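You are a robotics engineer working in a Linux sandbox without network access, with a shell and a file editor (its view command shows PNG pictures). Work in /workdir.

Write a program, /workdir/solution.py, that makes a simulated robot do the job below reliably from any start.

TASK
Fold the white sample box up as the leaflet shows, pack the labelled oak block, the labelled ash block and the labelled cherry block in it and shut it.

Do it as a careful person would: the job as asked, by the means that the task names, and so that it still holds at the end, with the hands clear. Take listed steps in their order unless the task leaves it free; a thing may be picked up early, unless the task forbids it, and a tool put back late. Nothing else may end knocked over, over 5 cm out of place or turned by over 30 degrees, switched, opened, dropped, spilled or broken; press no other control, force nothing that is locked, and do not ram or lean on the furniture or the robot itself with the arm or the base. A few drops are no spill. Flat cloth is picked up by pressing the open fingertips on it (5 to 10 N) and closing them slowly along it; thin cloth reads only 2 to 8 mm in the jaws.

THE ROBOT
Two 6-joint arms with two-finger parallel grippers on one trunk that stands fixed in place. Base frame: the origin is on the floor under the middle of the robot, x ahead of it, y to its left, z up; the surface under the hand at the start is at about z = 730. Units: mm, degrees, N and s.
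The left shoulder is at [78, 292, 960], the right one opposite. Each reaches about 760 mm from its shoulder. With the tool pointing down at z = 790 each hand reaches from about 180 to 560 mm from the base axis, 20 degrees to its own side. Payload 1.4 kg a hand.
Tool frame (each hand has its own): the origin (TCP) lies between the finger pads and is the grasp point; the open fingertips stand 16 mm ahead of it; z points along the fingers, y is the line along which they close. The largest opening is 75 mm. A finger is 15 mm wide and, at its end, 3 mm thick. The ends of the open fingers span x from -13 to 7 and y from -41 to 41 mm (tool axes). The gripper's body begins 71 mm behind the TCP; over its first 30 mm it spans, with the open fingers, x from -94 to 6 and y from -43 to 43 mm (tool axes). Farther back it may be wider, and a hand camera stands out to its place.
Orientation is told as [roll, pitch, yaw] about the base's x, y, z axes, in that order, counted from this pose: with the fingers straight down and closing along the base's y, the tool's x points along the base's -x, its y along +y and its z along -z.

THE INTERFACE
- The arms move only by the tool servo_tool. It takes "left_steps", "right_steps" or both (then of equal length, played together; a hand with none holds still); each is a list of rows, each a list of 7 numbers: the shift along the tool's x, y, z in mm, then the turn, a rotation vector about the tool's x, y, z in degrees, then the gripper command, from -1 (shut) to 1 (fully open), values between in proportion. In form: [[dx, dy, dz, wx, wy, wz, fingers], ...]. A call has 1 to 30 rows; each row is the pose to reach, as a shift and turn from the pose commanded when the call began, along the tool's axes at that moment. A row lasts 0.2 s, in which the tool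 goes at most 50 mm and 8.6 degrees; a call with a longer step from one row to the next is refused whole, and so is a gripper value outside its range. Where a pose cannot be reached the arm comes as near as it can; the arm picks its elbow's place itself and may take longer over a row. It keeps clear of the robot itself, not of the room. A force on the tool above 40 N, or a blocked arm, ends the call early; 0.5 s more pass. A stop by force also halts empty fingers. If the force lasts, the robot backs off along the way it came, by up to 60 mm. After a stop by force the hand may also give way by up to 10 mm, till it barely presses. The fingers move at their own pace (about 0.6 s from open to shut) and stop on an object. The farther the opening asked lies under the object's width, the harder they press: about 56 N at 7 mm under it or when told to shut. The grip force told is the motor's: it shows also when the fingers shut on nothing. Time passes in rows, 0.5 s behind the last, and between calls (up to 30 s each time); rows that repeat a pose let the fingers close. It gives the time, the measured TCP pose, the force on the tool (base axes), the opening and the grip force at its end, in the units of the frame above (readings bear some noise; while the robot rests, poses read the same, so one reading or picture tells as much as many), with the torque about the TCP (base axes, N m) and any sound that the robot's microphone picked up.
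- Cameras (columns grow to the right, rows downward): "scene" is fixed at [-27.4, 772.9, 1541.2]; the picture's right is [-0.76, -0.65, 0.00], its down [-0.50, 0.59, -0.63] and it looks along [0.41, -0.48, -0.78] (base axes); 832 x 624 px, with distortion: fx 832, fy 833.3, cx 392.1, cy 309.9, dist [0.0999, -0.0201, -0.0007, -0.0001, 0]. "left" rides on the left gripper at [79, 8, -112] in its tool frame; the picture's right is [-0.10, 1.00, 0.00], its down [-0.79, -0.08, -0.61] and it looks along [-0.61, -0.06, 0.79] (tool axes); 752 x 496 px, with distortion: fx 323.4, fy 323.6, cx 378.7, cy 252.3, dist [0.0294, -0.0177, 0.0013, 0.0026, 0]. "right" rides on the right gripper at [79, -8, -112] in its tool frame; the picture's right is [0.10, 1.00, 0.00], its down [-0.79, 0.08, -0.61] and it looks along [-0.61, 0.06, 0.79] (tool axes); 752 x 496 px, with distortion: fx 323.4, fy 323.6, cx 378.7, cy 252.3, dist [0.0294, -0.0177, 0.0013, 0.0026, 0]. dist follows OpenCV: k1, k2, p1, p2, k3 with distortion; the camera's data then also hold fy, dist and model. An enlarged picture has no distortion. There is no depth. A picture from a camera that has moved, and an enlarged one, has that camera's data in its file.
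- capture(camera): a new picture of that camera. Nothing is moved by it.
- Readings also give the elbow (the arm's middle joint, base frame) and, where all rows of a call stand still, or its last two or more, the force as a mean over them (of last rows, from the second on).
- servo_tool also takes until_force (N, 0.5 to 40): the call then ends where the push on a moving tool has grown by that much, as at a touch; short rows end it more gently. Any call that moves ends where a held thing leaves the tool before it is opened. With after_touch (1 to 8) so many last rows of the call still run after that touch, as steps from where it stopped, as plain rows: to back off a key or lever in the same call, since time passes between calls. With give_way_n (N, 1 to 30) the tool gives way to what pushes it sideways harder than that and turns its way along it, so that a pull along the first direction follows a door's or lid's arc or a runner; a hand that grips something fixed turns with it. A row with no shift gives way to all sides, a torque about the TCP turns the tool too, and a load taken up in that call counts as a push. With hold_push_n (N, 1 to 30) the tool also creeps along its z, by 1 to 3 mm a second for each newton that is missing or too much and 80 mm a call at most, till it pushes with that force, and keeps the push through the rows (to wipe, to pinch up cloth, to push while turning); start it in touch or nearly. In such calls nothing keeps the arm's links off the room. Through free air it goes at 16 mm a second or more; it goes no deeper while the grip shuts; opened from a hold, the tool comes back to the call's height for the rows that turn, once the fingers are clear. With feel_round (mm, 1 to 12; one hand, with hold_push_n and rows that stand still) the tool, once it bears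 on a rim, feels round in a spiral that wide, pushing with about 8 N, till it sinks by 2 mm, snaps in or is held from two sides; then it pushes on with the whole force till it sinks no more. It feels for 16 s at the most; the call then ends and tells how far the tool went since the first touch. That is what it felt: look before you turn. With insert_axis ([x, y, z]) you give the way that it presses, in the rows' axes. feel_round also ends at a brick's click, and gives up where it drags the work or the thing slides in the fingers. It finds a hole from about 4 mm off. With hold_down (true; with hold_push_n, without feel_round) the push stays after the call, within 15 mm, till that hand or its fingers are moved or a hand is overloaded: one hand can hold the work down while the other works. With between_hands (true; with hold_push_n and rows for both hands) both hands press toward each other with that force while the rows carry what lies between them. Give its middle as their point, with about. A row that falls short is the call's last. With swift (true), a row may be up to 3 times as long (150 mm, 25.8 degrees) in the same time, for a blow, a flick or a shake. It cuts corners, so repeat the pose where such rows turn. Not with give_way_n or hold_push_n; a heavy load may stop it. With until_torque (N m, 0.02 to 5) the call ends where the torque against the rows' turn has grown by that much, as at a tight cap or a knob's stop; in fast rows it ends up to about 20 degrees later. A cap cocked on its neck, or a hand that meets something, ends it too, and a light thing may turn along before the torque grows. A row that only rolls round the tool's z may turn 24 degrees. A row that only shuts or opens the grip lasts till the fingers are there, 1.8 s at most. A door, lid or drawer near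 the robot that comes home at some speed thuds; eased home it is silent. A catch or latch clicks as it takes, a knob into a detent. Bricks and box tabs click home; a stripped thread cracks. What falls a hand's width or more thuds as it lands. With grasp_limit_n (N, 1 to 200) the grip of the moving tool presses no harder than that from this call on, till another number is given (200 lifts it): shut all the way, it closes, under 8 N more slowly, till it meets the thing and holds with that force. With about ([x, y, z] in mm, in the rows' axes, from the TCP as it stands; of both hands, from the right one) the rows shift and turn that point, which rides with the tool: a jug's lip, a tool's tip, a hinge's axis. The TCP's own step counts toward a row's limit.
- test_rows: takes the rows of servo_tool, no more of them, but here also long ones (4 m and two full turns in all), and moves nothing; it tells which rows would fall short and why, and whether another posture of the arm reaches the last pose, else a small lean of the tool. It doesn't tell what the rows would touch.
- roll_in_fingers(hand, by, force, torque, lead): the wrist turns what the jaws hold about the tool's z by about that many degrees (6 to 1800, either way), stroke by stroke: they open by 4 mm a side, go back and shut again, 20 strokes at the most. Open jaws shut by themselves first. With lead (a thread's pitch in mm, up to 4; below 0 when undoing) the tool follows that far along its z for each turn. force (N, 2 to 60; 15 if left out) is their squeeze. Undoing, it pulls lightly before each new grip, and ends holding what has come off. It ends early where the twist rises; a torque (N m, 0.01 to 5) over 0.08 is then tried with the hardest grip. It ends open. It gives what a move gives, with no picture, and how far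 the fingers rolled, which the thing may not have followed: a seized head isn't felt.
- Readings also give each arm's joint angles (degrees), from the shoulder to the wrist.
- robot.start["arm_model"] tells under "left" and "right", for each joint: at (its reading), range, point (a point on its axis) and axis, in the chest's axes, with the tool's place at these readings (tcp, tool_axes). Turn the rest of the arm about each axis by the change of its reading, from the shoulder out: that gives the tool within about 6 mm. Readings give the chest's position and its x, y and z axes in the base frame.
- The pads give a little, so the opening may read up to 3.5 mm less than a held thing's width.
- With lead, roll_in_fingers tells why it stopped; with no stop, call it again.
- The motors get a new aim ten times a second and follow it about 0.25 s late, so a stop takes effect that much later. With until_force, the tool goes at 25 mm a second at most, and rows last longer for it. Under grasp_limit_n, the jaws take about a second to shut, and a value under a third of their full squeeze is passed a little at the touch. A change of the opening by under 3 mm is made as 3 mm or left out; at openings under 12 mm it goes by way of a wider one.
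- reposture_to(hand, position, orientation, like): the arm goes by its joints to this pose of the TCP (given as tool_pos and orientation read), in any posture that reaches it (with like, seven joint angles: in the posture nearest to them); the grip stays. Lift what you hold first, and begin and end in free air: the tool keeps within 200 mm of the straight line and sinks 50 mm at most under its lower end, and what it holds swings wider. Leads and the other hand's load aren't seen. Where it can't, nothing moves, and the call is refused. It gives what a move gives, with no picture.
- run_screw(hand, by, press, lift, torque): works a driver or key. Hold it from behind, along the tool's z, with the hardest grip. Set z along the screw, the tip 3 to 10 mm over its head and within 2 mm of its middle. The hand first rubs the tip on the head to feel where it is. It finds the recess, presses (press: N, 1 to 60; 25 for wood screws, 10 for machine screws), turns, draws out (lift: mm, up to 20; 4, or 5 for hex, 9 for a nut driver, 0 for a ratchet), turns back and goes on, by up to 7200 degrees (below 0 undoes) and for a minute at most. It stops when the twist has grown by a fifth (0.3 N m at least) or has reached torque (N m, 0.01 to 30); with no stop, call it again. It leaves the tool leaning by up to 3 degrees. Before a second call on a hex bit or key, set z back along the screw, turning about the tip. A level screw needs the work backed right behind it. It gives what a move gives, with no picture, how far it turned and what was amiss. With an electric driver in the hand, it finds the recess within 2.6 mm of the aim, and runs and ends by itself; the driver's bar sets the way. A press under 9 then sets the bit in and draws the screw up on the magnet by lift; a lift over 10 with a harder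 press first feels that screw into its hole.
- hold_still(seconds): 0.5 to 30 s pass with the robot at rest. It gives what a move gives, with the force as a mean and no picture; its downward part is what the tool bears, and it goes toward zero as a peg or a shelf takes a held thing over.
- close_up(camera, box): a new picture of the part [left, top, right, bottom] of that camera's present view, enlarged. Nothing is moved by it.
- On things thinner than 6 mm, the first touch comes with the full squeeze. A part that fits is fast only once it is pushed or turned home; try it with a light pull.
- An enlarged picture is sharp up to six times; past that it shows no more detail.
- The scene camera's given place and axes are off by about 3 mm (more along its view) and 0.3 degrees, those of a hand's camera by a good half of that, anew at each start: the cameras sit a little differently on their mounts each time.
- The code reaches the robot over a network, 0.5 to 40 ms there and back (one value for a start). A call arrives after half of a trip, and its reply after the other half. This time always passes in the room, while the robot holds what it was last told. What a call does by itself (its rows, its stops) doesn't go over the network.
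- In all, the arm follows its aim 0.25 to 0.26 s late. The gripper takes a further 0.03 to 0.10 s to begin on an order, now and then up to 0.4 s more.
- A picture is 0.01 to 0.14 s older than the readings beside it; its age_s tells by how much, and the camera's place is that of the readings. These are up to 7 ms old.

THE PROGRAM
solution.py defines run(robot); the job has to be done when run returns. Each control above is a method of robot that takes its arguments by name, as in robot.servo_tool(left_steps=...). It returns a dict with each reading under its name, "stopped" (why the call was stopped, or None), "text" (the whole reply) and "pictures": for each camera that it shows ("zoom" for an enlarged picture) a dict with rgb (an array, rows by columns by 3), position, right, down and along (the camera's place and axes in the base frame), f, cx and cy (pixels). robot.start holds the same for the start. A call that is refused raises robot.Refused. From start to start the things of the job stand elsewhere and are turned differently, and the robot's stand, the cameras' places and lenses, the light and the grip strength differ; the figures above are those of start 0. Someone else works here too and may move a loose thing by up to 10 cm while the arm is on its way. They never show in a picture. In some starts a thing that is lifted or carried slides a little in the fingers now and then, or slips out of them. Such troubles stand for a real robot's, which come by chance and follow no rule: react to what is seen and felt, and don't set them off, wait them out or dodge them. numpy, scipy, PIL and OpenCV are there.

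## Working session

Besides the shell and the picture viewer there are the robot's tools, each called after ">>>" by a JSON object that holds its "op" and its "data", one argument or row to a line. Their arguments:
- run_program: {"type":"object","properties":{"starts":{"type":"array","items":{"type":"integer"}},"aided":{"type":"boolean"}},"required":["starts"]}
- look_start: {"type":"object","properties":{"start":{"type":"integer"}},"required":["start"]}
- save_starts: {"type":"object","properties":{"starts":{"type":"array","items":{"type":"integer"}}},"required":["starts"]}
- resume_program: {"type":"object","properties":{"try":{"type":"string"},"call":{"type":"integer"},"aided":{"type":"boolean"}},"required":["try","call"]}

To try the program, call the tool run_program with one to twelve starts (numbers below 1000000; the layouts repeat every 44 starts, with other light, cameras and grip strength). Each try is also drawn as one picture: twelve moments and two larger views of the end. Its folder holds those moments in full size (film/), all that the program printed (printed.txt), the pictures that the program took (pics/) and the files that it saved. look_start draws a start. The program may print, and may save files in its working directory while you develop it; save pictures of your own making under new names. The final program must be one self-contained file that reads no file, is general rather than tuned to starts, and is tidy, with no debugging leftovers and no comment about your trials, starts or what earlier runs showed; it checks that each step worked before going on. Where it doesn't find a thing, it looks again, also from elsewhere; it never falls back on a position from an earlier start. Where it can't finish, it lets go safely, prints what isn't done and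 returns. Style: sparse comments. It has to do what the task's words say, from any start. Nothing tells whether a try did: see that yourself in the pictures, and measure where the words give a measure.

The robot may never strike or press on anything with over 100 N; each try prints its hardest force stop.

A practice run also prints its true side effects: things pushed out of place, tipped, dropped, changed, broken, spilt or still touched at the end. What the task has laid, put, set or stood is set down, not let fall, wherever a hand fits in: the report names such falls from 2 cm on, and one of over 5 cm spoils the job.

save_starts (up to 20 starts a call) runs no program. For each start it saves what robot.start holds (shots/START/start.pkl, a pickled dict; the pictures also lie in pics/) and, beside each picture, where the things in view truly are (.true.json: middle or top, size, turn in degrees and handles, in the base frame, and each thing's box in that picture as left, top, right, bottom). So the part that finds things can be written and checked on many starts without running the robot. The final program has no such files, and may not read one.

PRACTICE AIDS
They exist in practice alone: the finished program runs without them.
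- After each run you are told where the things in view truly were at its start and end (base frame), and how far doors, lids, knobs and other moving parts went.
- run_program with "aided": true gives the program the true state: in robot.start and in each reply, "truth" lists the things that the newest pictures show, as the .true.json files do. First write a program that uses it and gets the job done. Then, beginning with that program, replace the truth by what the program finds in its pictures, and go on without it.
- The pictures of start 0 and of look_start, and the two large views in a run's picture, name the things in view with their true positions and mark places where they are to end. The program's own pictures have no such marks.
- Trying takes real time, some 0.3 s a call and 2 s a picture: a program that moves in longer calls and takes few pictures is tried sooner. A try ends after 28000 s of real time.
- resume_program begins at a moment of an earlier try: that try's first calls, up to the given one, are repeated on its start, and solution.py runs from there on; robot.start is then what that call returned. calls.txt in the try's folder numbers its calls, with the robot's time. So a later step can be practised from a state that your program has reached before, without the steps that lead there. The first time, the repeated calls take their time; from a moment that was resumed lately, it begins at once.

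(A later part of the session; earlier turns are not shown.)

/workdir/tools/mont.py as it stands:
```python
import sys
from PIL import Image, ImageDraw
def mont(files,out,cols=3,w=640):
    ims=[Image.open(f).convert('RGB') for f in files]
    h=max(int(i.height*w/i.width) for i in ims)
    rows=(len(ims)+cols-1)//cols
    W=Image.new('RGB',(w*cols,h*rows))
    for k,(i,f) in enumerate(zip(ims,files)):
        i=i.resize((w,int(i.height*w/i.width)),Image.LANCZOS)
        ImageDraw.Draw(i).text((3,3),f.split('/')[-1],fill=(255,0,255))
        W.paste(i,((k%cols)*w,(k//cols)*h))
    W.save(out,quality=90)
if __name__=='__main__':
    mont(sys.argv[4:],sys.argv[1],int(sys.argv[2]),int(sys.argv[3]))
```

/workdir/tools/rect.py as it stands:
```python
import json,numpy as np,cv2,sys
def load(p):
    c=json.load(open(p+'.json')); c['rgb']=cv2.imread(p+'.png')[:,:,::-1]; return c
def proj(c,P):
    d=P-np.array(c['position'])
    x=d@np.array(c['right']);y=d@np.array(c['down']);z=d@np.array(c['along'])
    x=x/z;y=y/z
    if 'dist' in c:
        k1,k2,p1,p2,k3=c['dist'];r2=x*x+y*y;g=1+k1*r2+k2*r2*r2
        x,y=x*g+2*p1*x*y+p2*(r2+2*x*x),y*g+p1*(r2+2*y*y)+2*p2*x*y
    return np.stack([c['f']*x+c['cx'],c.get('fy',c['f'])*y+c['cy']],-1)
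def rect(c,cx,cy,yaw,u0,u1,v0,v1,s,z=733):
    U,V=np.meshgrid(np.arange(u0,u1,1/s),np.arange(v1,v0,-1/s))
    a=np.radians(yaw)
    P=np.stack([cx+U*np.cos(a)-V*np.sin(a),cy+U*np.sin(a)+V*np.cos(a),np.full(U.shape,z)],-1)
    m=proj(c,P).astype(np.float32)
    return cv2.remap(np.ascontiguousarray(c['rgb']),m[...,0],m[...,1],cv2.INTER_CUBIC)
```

View /workdir/view/a.png

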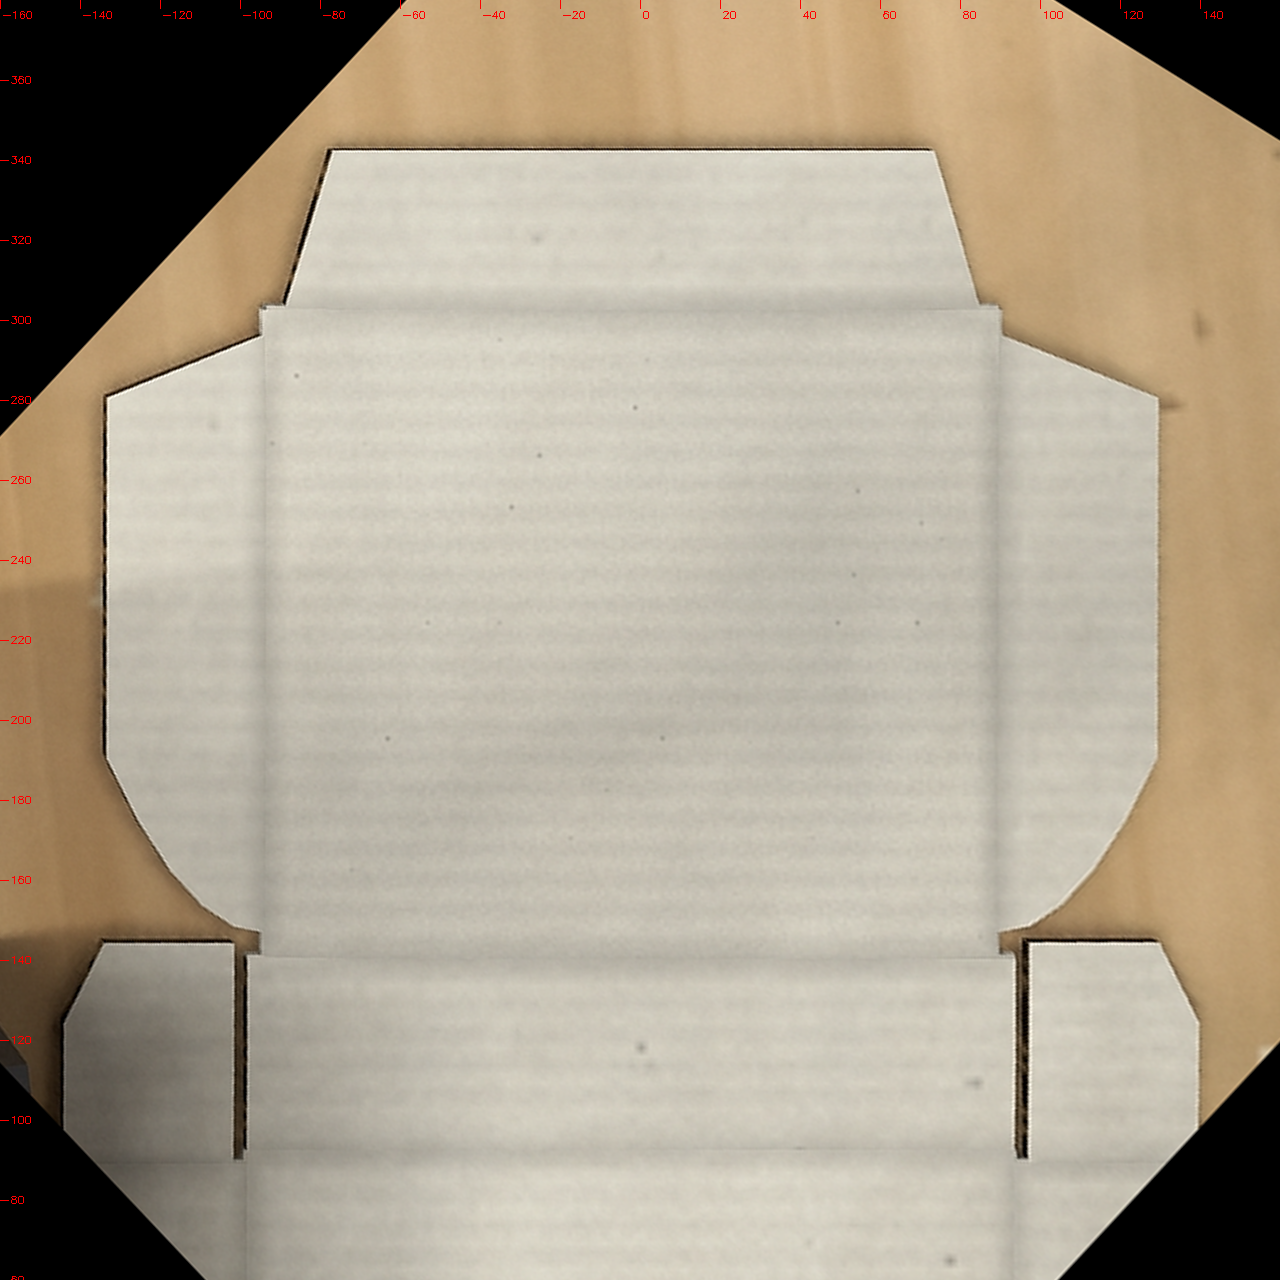

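View /workdir/view/b.png

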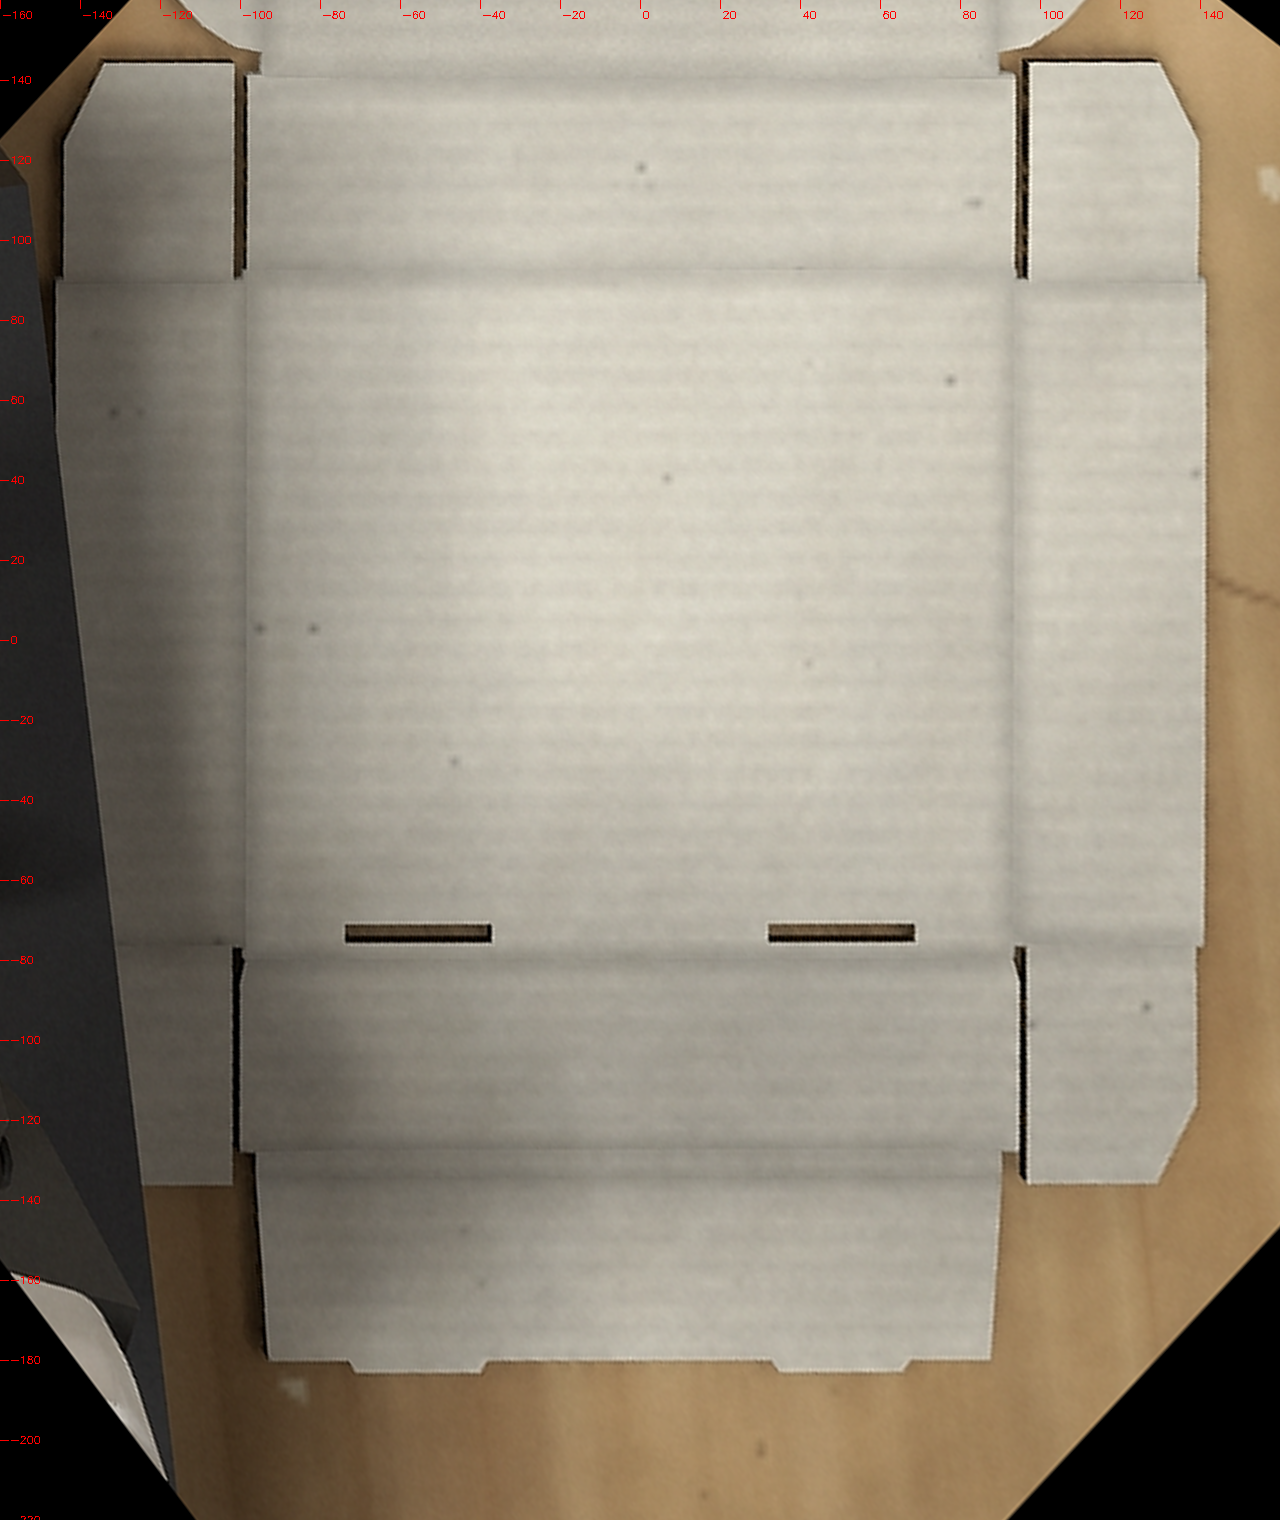

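```bash
cd /workdir
cat > solution.py <<'E'
import numpy as np, pickle, time
from scipy.spatial.transform import Rotation as Rot
R0=np.diag([-1.,1,-1])
def pose(r,h):
    return np.array(r[h+'_tool_pos']), Rot.from_euler('xyz',r[h+'_orientation'],degrees=True).as_matrix()@R0
def run(robot):
    r=robot.start
    def show(r,h='left'):
        print(r['time'],r[h+'_tool_pos'],r[h+'_orientation'],r[h+'_force'],r[h+'_opening'],r['stopped'],list(r.get('pictures',{})))
    t=time.time()
    r=robot.servo_tool(left_steps=[[0,0,0,0,0,0,1]]); show(r); print(r['text']); print(r.keys()); print(time.time()-t)
    for d in [[0,0,40],[0,0,40],[0,0,40],[0,0,2],[0,0,2],[0,0,2],[0,0,-2],[0,0,-2],[0,0,-2],[0,0,-2],[0,0,-2],[-40,0,0],[-2,0,0],[-2,0,0],[2,0,0],[2,0,0],[2,0,0],[2,0,0],[2,0,0],[0,40,0],[0,2,0],[0,-2,0],[0,-2,0],[0,-2,0],[0,-2,0],[0,-2,0]]:
        r=robot.servo_tool(left_steps=[d+[0,0,0,1]]); print(d,end=' '); show(r)
    print(time.time()-t)
    r=robot.hold_still(seconds=1); show(r); print(r['text'])
    r=robot.close_up(camera='scene',box=[300,0,620,240])
    r=robot.servo_tool(left_steps=[[0,0,0,0,0,0,-1]]); show(r)
    r=robot.capture(camera='left'); print(r['text']); print(r.keys())
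    r=robot.close_up(camera='left',box=[300,150,450,250])
    r=robot.close_up(camera='scene',box=[300,0,620,240])
    r=robot.servo_tool(left_steps=[[0,0,40,0,0,0,-1],[0,0,80,0,0,0,-1],[0,0,100,0,0,0,-1]]); show(r)
    r=robot.servo_tool(left_steps=[[0,0,40,0,0,0,-1]],until_force=8); show(r); print(r['text']); print(r.get('truth'))
    for i in range(8):
        r=robot.servo_tool(left_steps=[[0,0,2,0,0,0,-1]]*3); show(r)
    r=robot.close_up(camera='scene',box=[350,200,510,320])
    for i in range(12):
        r=robot.servo_tool(left_steps=[[0,0,-2,0,0,0,-1]]*3); show(r)
    r=robot.test_rows(left_steps=[[-500,0,0,0,0,0,1]]); print(r)
    print(time.time()-t)
E
```

```text
(no output)
```

>>> {"op": "run_program", "data": {
  "starts": [0]
}}

```text
start 0: the program ran to its end; ended at 48 s after 57 calls; force stops 0; side effects: sample box is still touched; picture: runs/005_start0/film.png
truly, at the start (base frame, mm): white sample box middle [336.0, 246.0, 731.0], turned -7.0 degrees; labelled oak block middle [517.0, -143.0, 751.0], turned 71.0 degrees; white sample box inside top [336.0, 248.0, 733.0], turned -7.0 degrees; labelled ash block middle [441.0, -117.0, 751.0], turned 71.0 degrees; labelled cherry block middle [366.0, -90.0, 751.0], turned 71.0 degrees; order board middle [441.0, -117.0, 736.0], turned 71.0 degrees; white sample box inner wall middle [317.0, 82.0, 731.0], turned to 0.0 degrees (shut 90.0, open 0.0); white sample box front wall middle [324.0, 136.0, 731.0], turned to -0.0 degrees (shut 90.0, open 0.0); white sample box wall top middle [320.0, 109.0, 731.0], turned to -0.0 degrees (shut 90.0, open 0.0); white sample box left front ear middle [204.0, 148.0, 731.0], turned to -0.0 degrees (shut 90.0, open 0.0); white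 sample box left side middle [216.0, 260.0, 731.0], turned to 0.0 degrees (shut 90.0, open 0.0); white sample box right front ear middle [443.0, 121.0, 731.0], turned to -0.0 degrees (shut 90.0, open 0.0); white sample box right side middle [456.0, 232.0, 731.0], turned to 0.0 degrees (shut 90.0, open 0.0); white sample box back wall middle [349.0, 356.0, 731.0], turned to -0.0 degrees (shut 90.0, open 0.0); white sample box left back ear middle [229.0, 369.0, 731.0], turned to 0.0 degrees (shut 90.0, open 0.0); white sample box right back ear middle [469.0, 342.0, 731.0], turned to 0.0 degrees (shut 90.0, open 0.0)
truly, at the end (base frame, mm): white sample box middle [336.0, 246.0, 731.0], turned -7.0 degrees; labelled oak block middle [517.0, -143.0, 751.0], turned 71.0 degrees; white sample box inside top [336.0, 248.0, 733.0], turned -7.0 degrees; labelled ash block middle [441.0, -117.0, 751.0], turned 71.0 degrees; labelled cherry block middle [366.0, -90.0, 751.0], turned 71.0 degrees; white sample box front wall middle [324.0, 136.0, 731.0], turned to 0.0 degrees (shut 90.0, open 0.0); white sample box wall top middle [320.0, 109.0, 731.0], turned to -0.0 degrees (shut 90.0, open 0.0); white sample box left side middle [216.0, 260.0, 732.0], turned to 0.0 degrees (shut 90.0, open 0.0); white sample box inner wall middle [317.0, 82.0, 731.0], turned to -0.0 degrees (shut 90.0, open 0.0); white sample box right side middle [456.0, 232.0, 732.0], turned to 0.0 degrees (shut 90.0, open 0.0); white sample box left front ear middle [204.0, 148.0, 732.0], turned to -0.0 degrees (shut 90.0, open 0.0); white sample box back wall middle [349.0, 356.0, 731.0], turned to 0.0 degrees (shut 90.0, open 0.0); white sample box right front ear middle [443.0, 121.0, 732.0],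 turned to -0.0 degrees (shut 90.0, open 0.0); white sample box left back ear middle [229.0, 369.0, 732.0], turned to 0.0 degrees (shut 90.0, open 0.0); white sample box right back ear middle [469.0, 342.0, 732.0], turned to 0.0 degrees (shut 90.0, open 0.0); order board middle [441.0, -117.0, 736.0], turned 71.0 degrees
truly, parts that move: white sample box inner wall turns from 90 (shut) to 0 (open) degrees: 0 at the start, 0 to 0 on the way, -0 at the end; white sample box front wall turns from 90 (shut) to 0 (open) degrees: -0 at the start, -0 to -0 on the way, 0 at the end; white sample box wall top turns from 90 (shut) to 0 (open) degrees: -0 at the start, -0 to -0 on the way, -0 at the end; white sample box left front ear turns from 90 (shut) to 0 (open) degrees: -0 at the start, -0 to -0 on the way, -0 at the end; white sample box left side turns from 90 (shut) to 0 (open) degrees: 0 at the start, 0 to 0 on the way, 0 at the end; white sample box right front ear turns from 90 (shut) to 0 (open) degrees: -0 at the start, -0 to -0 on the way, -0 at the end; white sample box right side turns from 90 (shut) to 0 (open) degrees: 0 at the start, 0 to 0 on the way, 0 at the end; white sample box back wall turns from 90 (shut) to 0 (open) degrees: -0 at the start, -0 to -0 on the way, 0 at the end
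_opening: 0.0
left_grasp_force: 42.4
left_joint angles: [16.7, 31.7, 0.0, 122.9, 24.4, 90.7, 16.5]
left_elbow: [212.0, 253.9, 1185.1]
right_tool_pos: [325.9, -77.3, 943.7]
right_orientation: [0.2, -0.7, 0.3]
right_force: [0.0, -0.4, 0.8]
right_ft_torque: [0.04, 0.01, 0.06]
right_opening: 75.0
right_grasp_force: 0.1
right_joint angles: [35.8, 23.9, 0.0, 83.7, 71.7, 90.2, 35.5]
right_elbow: [163.0, -225.8, 1201.0]
left joints allow a turn about the tool's z of: [140.0, -100.0]
chest position: [-0.2, 0.2, 959.9]
chest axes: [[1.0, 0.0, 0.0001], [0.0, 1.0, 0.0], [-0.0001, 0.0, 1.0]]
None
26.5 [325.5, 209.4, 747.9] [0.4, -1.2, -0.2] [-2.4, 0.5, 8.3] 0.0 None []
27.6 [325.5, 209.4, 747.8] [0.4, -1.2, -0.2] [-4.0, 0.2, 9.5] 0.0 None []
28.7 [325.5, 209.4, 747.6] [0.4, -1.1, -0.2] [-5.0, 1.3, 12.7] 0.0 None []
29.8 [325.5, 209.4, 747.5] [0.4, -1.1, -0.2] [-5.2, 1.6, 14.4] 0.0 None []
30.9 [325.7, 209.9, 747.3] [0.5, -0.6, -0.2] [-3.3, 1.3, 16.5] 0.0 None []
32.0 [325.7, 209.6, 747.2] [0.5, -0.6, -0.2] [-3.4, 0.7, 17.4] 0.0 None []
33.1 [325.7, 209.7, 747.1] [0.5, -0.4, -0.2] [-3.0, 1.1, 19.9] 0.0 None []
34.3 [325.6, 209.4, 747.0] [0.6, -0.4, -0.2] [-3.7, 0.8, 21.4] 0.0 None []
35.4 [325.6, 209.1, 746.9] [0.6, -0.4, -0.3] [-2.9, 1.3, 18.3] 0.0 None []
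36.5 [325.7, 209.5, 747.1] [0.5, -0.4, -0.2] [-1.3, 0.8, 17.3] 0.0 None []
37.6 [325.7, 209.2, 747.1] [0.5, -0.4, -0.3] [-1.8, 1.3, 16.0] 0.0 None []
38.8 [325.7, 209.3, 747.2] [0.5, -0.4, -0.2] [0.1, -0.2, 13.3] 0.0 None []
39.9 [325.7, 209.4, 747.4] [0.5, -0.4, -0.2] [0.4, -0.4, 12.7] 0.0 None []
41.0 [325.8, 209.3, 747.7] [0.5, -0.4, -0.2] [0.7, -1.3, 11.3] 0.0 None []
42.1 [325.8, 209.3, 747.8] [0.5, -0.4, -0.2] [2.2, -1.1, 8.1] 0.0 None []
43.2 [325.7, 209.2, 747.9] [0.5, -0.5, -0.2] [3.1, -0.4, 6.7] 0.0 None []
44.3 [325.6, 208.8, 748.0] [0.5, -0.5, -0.3] [1.9, -0.5, 6.2] 0.0 None []
45.5 [325.7, 209.0, 748.1] [0.5, -0.5, -0.3] [1.8, -0.9, 5.2] 0.0 None []
46.6 [325.6, 208.9, 748.2] [0.5, -0.5, -0.3] [0.8, 0.3, 3.1] 0.0 None []
47.7 [325.6, 208.9, 748.5] [0.5, -0.5, -0.3] [2.2, -0.6, 1.7] 0.0 None []
{'stopped': None, 'text': "left hand would fall short: row 1 (row 1: the arm can't take that pose from this posture; short by 276.0 mm and 0.0 degrees; no clear posture reaches the last pose from here)", 'left hand would fall short': "row 1 (row 1: the arm can't take that pose from this posture; short by 276.0 mm and 0.0 degrees; no clear posture reaches the last pose from here)", 'pictures': {}}
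56.74859261512756
```

```bash
cd /workdir; d=$(ls -d runs/* | tail -1); cat $d/printed.txt; ls $d/pics | wc -l
```

```text
0.8 [286.8, 176.0, 993.8] [0.3, -0.8, -0.1] [-0.1, 0.3, -0.8] 75.0 None []
time: 0.8
left_tool_pos: [286.8, 176.0, 993.8]
left_orientation: [0.3, -0.8, -0.1]
left_force: [-0.1, 0.3, -0.8]
left_mean force: [0.15, 0.02, 0.03]
left_ft_torque: [0.01, 0.03, -0.03]
left_opening: 75.0
left_grasp_force: 0.0
left_joint angles: [25.0, 5.1, 0.0, 96.0, 78.3, 90.6, 24.9]
left_elbow: [99.0, 282.2, 1222.9]
right_tool_pos: [325.9, -77.2, 943.7]
right_orientation: [0.2, -0.7, 0.3]
right_force: [-0.3, -0.3, -0.7]
right_mean force: [0.08, 0.05, -0.5]
right_ft_torque: [-0.01, -0.01, -0.05]
right_opening: 75.0
right_grasp_force: 0.0
right_joint angles: [35.8, 23.9, 0.0, 83.7, 71.7, 90.2, 35.5]
right_elbow: [163.0, -225.8, 1201.0]
left joints allow a turn about the tool's z of: [150.0, -90.0]
chest position: [-0.2, 0.2, 959.9]
chest axes: [[1.0, 0.0, 0.0], [0.0, 1.0, 0.0], [0.0, 0.0, 1.0]]
dict_keys(['stopped', 'text', 'time', 'left_tool_pos', 'left_orientation', 'left_force', 'left_mean force', 'left_ft_torque', 'left_opening', 'left_grasp_force', 'left_joint angles', 'left_elbow', 'right_tool_pos', 'right_orientation', 'right_force', 'right_mean force', 'right_ft_torque', 'right_opening', 'right_grasp_force', 'right_joint angles', 'right_elbow', "left joints allow a turn about the tool's z of", 'chest position', 'chest axes', 'pictures'])
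0.5338053703308105
[0, 0, 40] 1.5 [287.0, 176.6, 957.0] [0.2, -1.0, 0.0] [3.0, -2.1, 3.2] 75.0 None []
[0, 0, 40] 2.2 [287.5, 176.0, 918.5] [0.1, -1.3, 0.0] [-0.3, -0.3, 3.2] 75.0 None []
[0, 0, 40] 2.9 [287.8, 177.2, 878.7] [0.1, -1.2, 0.0] [0.1, -1.5, 2.3] 75.0 None []
[0, 0, 2] 3.6 [288.5, 177.3, 876.7] [0.1, -1.2, 0.0] [-1.2, 0.4, 0.8] 75.0 None []
[0, 0, 2] 4.3 [288.1, 176.7, 874.1] [0.2, -1.1, 0.0] [1.1, 0.4, 1.9] 75.0 None []
[0, 0, 2] 5.0 [289.2, 176.7, 871.5] [0.2, -1.0, 0.0] [-0.5, -0.2, 1.9] 75.0 None []
[0, 0, -2] 5.8 [289.0, 176.5, 871.7] [0.2, -1.0, 0.0] [0.3, -0.2, 0.1] 75.0 None []
[0, 0, -2] 6.5 [288.9, 176.5, 871.7] [0.2, -1.0, -0.1] [-2.2, 0.5, 0.4] 75.0 None []
[0, 0, -2] 7.2 [287.9, 176.8, 872.2] [0.3, -0.8, -0.1] [0.4, 0.5, -2.0] 75.0 None []
[0, 0, -2] 7.9 [287.9, 177.2, 873.6] [0.4, -0.7, -0.1] [-2.0, 0.8, -1.4] 75.0 None []
[0, 0, -2] 8.6 [287.5, 177.4, 874.8] [0.5, -0.5, 0.0] [1.9, -1.1, -3.1] 75.0 None []
[-40, 0, 0] 9.3 [328.1, 176.6, 880.0] [0.1, -1.5, 0.0] [-6.4, 1.7, -0.5] 75.0 None []
[-2, 0, 0] 10.1 [330.8, 176.5, 879.4] [0.1, -1.4, 0.0] [-5.0, 0.2, -1.8] 75.0 None []
[-2, 0, 0] 10.8 [332.5, 176.5, 879.0] [0.1, -1.4, 0.0] [-4.5, 0.8, -0.9] 75.0 None []
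[2, 0, 0] 11.5 [332.0, 176.4, 879.1] [0.2, -1.4, 0.0] [-1.2, -0.7, 0.1] 75.0 None []
[2, 0, 0] 12.2 [331.5, 176.1, 879.3] [0.1, -1.4, -0.1] [1.0, -1.2, 0.1] 75.0 None []
[2, 0, 0] 12.9 [328.5, 176.5, 877.3] [0.3, -1.0, -0.2] [3.6, -0.7, 0.8] 75.0 None []
[2, 0, 0] 13.6 [325.7, 177.4, 875.6] [0.5, -0.5, -0.2] [1.2, -0.3, 0.0] 75.0 None []
[2, 0, 0] 14.3 [323.0, 178.2, 874.8] [0.6, -0.2, -0.2] [3.7, -2.9, -0.2] 75.0 None []
[0, 40, 0] 15.1 [319.3, 217.8, 877.4] [0.7, 0.1, 0.1] [5.1, -1.5, -0.4] 75.0 None []
[0, 2, 0] 15.8 [319.3, 219.3, 877.2] [0.8, 0.1, 0.0] [-1.4, -1.1, 0.0] 75.0 None []
[0, -2, 0] 16.5 [319.8, 218.7, 877.3] [0.8, 0.0, -0.1] [2.2, 0.0, 1.0] 75.0 None []
[0, -2, 0] 17.2 [319.5, 217.6, 877.3] [0.8, 0.0, -0.2] [0.9, 0.7, -0.1] 75.0 None []
[0, -2, 0] 17.9 [318.9, 216.4, 877.2] [0.8, 0.0, -0.2] [-0.5, 1.5, -1.0] 75.0 None []
[0, -2, 0] 18.6 [318.6, 214.1, 877.5] [0.7, 0.0, -0.3] [-3.5, 1.3, -1.4] 75.0 None []
[0, -2, 0] 19.4 [318.4, 211.6, 877.6] [0.7, -0.1, -0.3] [-2.4, 1.3, -2.3] 75.0 None []
13.877830266952515
20.9 [318.5, 211.5, 877.7] [0.7, -0.2, -0.3] [-2.0, 1.4, -0.6] 75.0 None []
time: 20.9
left_tool_pos: [318.5, 211.5, 877.7]
left_orientation: [0.7, -0.2, -0.3]
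left_force: [-2.0, 1.4, -0.6]
left_mean force: [-2.29, 1.79, -0.6]
left_ft_torque: [0.04, 0.04, -0.03]
left_opening: 75.0
left_grasp_force: 0.1
left_joint angles: [16.7, 13.9, 0.0, 112.8, 53.4, 90.7, 16.4]
left_elbow: [140.2, 276.0, 1216.0]
right_tool_pos: [325.9, -77.3, 943.7]
right_orientation: [0.2, -0.7, 0.3]
right_force: [0.8, -0.5, 1.2]
right_mean force: [0.15, 0.11, -0.08]
right_ft_torque: [-0.01, -0.01, -0.01]
right_opening: 75.0
right_grasp_force: 0.0
right_joint angles: [35.8, 23.9, 0.0, 83.7, 71.7, 90.2, 35.5]
right_elbow: [163.0, -225.8, 1201.0]
chest position: [-0.2, 0.2, 959.9]
chest axes: [[1.0, 0.0, 0.0], [0.0, 1.0, 0.0], [0.0, 0.0, 1.0]]
22.0 [320.9, 210.9, 878.9] [0.6, -0.5, -0.4] [-1.7, 1.4, -0.9] 0.0 None []
taken
dict_keys(['stopped', 'text', 'taken', 'pictures'])
23.2 [326.0, 208.6, 782.8] [0.3, -1.3, -0.3] [0.5, -0.4, 2.9] 0.0 None []
25.3 [325.5, 209.4, 748.0] [0.4, -1.2, -0.2] [0.9, -0.1, 5.7] 0.0 None []
time: 25.3
left_tool_pos: [325.5, 209.4, 748.0]
left_orientation: [0.4, -1.2, -0.2]
left_force: [0.9, -0.1, 5.7]
left_ft_torque: [0.08, 0.13, 0.04]
left_opening: 0.0
left_grasp_force: 42.4
left_joint angles: [16.7, 31.7, 0.0, 122.9, 24.4, 90.7, 16.5]
left_elbow: [212.0, 253.9, 1185.1]
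right_tool_pos: [325.9, -77.3, 943.7]
right_orientation: [0.2, -0.7, 0.3]
right_force: [0.0, -0.4, 0.8]
right_ft_torque: [0.04, 0.01, 0.06]
right_opening: 75.0
right_grasp_force: 0.1
right_joint angles: [35.8, 23.9, 0.0, 83.7, 71.7, 90.2, 35.5]
right_elbow: [163.0, -225.8, 1201.0]
left joints allow a turn about the tool's z of: [140.0, -100.0]
chest position: [-0.2, 0.2, 959.9]
chest axes: [[1.0, 0.0, 0.0001], [0.0, 1.0, 0.0], [-0.0001, 0.0, 1.0]]
None
26.5 [325.5, 209.4, 747.9] [0.4, -1.2, -0.2] [-2.4, 0.5, 8.3] 0.0 None []
27.6 [325.5, 209.4, 747.8] [0.4, -1.2, -0.2] [-4.0, 0.2, 9.5] 0.0 None []
28.7 [325.5, 209.4, 747.6] [0.4, -1.1, -0.2] [-5.0, 1.3, 12.7] 0.0 None []
29.8 [325.5, 209.4, 747.5] [0.4, -1.1, -0.2] [-5.2, 1.6, 14.4] 0.0 None []
30.9 [325.7, 209.9, 747.3] [0.5, -0.6, -0.2] [-3.3, 1.3, 16.5] 0.0 None []
32.0 [325.7, 209.6, 747.2] [0.5, -0.6, -0.2] [-3.4, 0.7, 17.4] 0.0 None []
33.1 [325.7, 209.7, 747.1] [0.5, -0.4, -0.2] [-3.0, 1.1, 19.9] 0.0 None []
34.3 [325.6, 209.4, 747.0] [0.6, -0.4, -0.2] [-3.7, 0.8, 21.4] 0.0 None []
35.4 [325.6, 209.1, 746.9] [0.6, -0.4, -0.3] [-2.9, 1.3, 18.3] 0.0 None []
36.5 [325.7, 209.5, 747.1] [0.5, -0.4, -0.2] [-1.3, 0.8, 17.3] 0.0 None []
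37.6 [325.7, 209.2, 747.1] [0.5, -0.4, -0.3] [-1.8, 1.3, 16.0] 0.0 None []
38.8 [325.7, 209.3, 747.2] [0.5, -0.4, -0.2] [0.1, -0.2, 13.3] 0.0 None []
39.9 [325.7, 209.4, 747.4] [0.5, -0.4, -0.2] [0.4, -0.4, 12.7] 0.0 None []
41.0 [325.8, 209.3, 747.7] [0.5, -0.4, -0.2] [0.7, -1.3, 11.3] 0.0 None []
42.1 [325.8, 209.3, 747.8] [0.5, -0.4, -0.2] [2.2, -1.1, 8.1] 0.0 None []
43.2 [325.7, 209.2, 747.9] [0.5, -0.5, -0.2] [3.1, -0.4, 6.7] 0.0 None []
44.3 [325.6, 208.8, 748.0] [0.5, -0.5, -0.3] [1.9, -0.5, 6.2] 0.0 None []
45.5 [325.7, 209.0, 748.1] [0.5, -0.5, -0.3] [1.8, -0.9, 5.2] 0.0 None []
46.6 [325.6, 208.9, 748.2] [0.5, -0.5, -0.3] [0.8, 0.3, 3.1] 0.0 None []
47.7 [325.6, 208.9, 748.5] [0.5, -0.5, -0.3] [2.2, -0.6, 1.7] 0.0 None []
{'stopped': None, 'text': "left hand would fall short: row 1 (row 1: the arm can't take that pose from this posture; short by 276.0 mm and 0.0 degrees; no clear posture reaches the last pose from here)", 'left hand would fall short': "row 1 (row 1: the arm can't take that pose from this posture; short by 276.0 mm and 0.0 degrees; no clear posture reaches the last pose from here)", 'pictures': {}}
56.74859261512756
16
```

```bash
cd /workdir; d=runs/005_start0; ls $d/pics; python3 tools/mont.py view/a.jpg 2 832 $(ls $d/pics/*.png | tail -5) $d/film/11*
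```

```text
000_left.json
000_left.png
000_right.json
000_right.png
000_scene.json
000_scene.png
033_zoom.json
033_zoom.png
035_left.json
035_left.png
036_zoom.json
036_zoom.png
037_zoom.json
037_zoom.png
050_zoom.json
050_zoom.png
```

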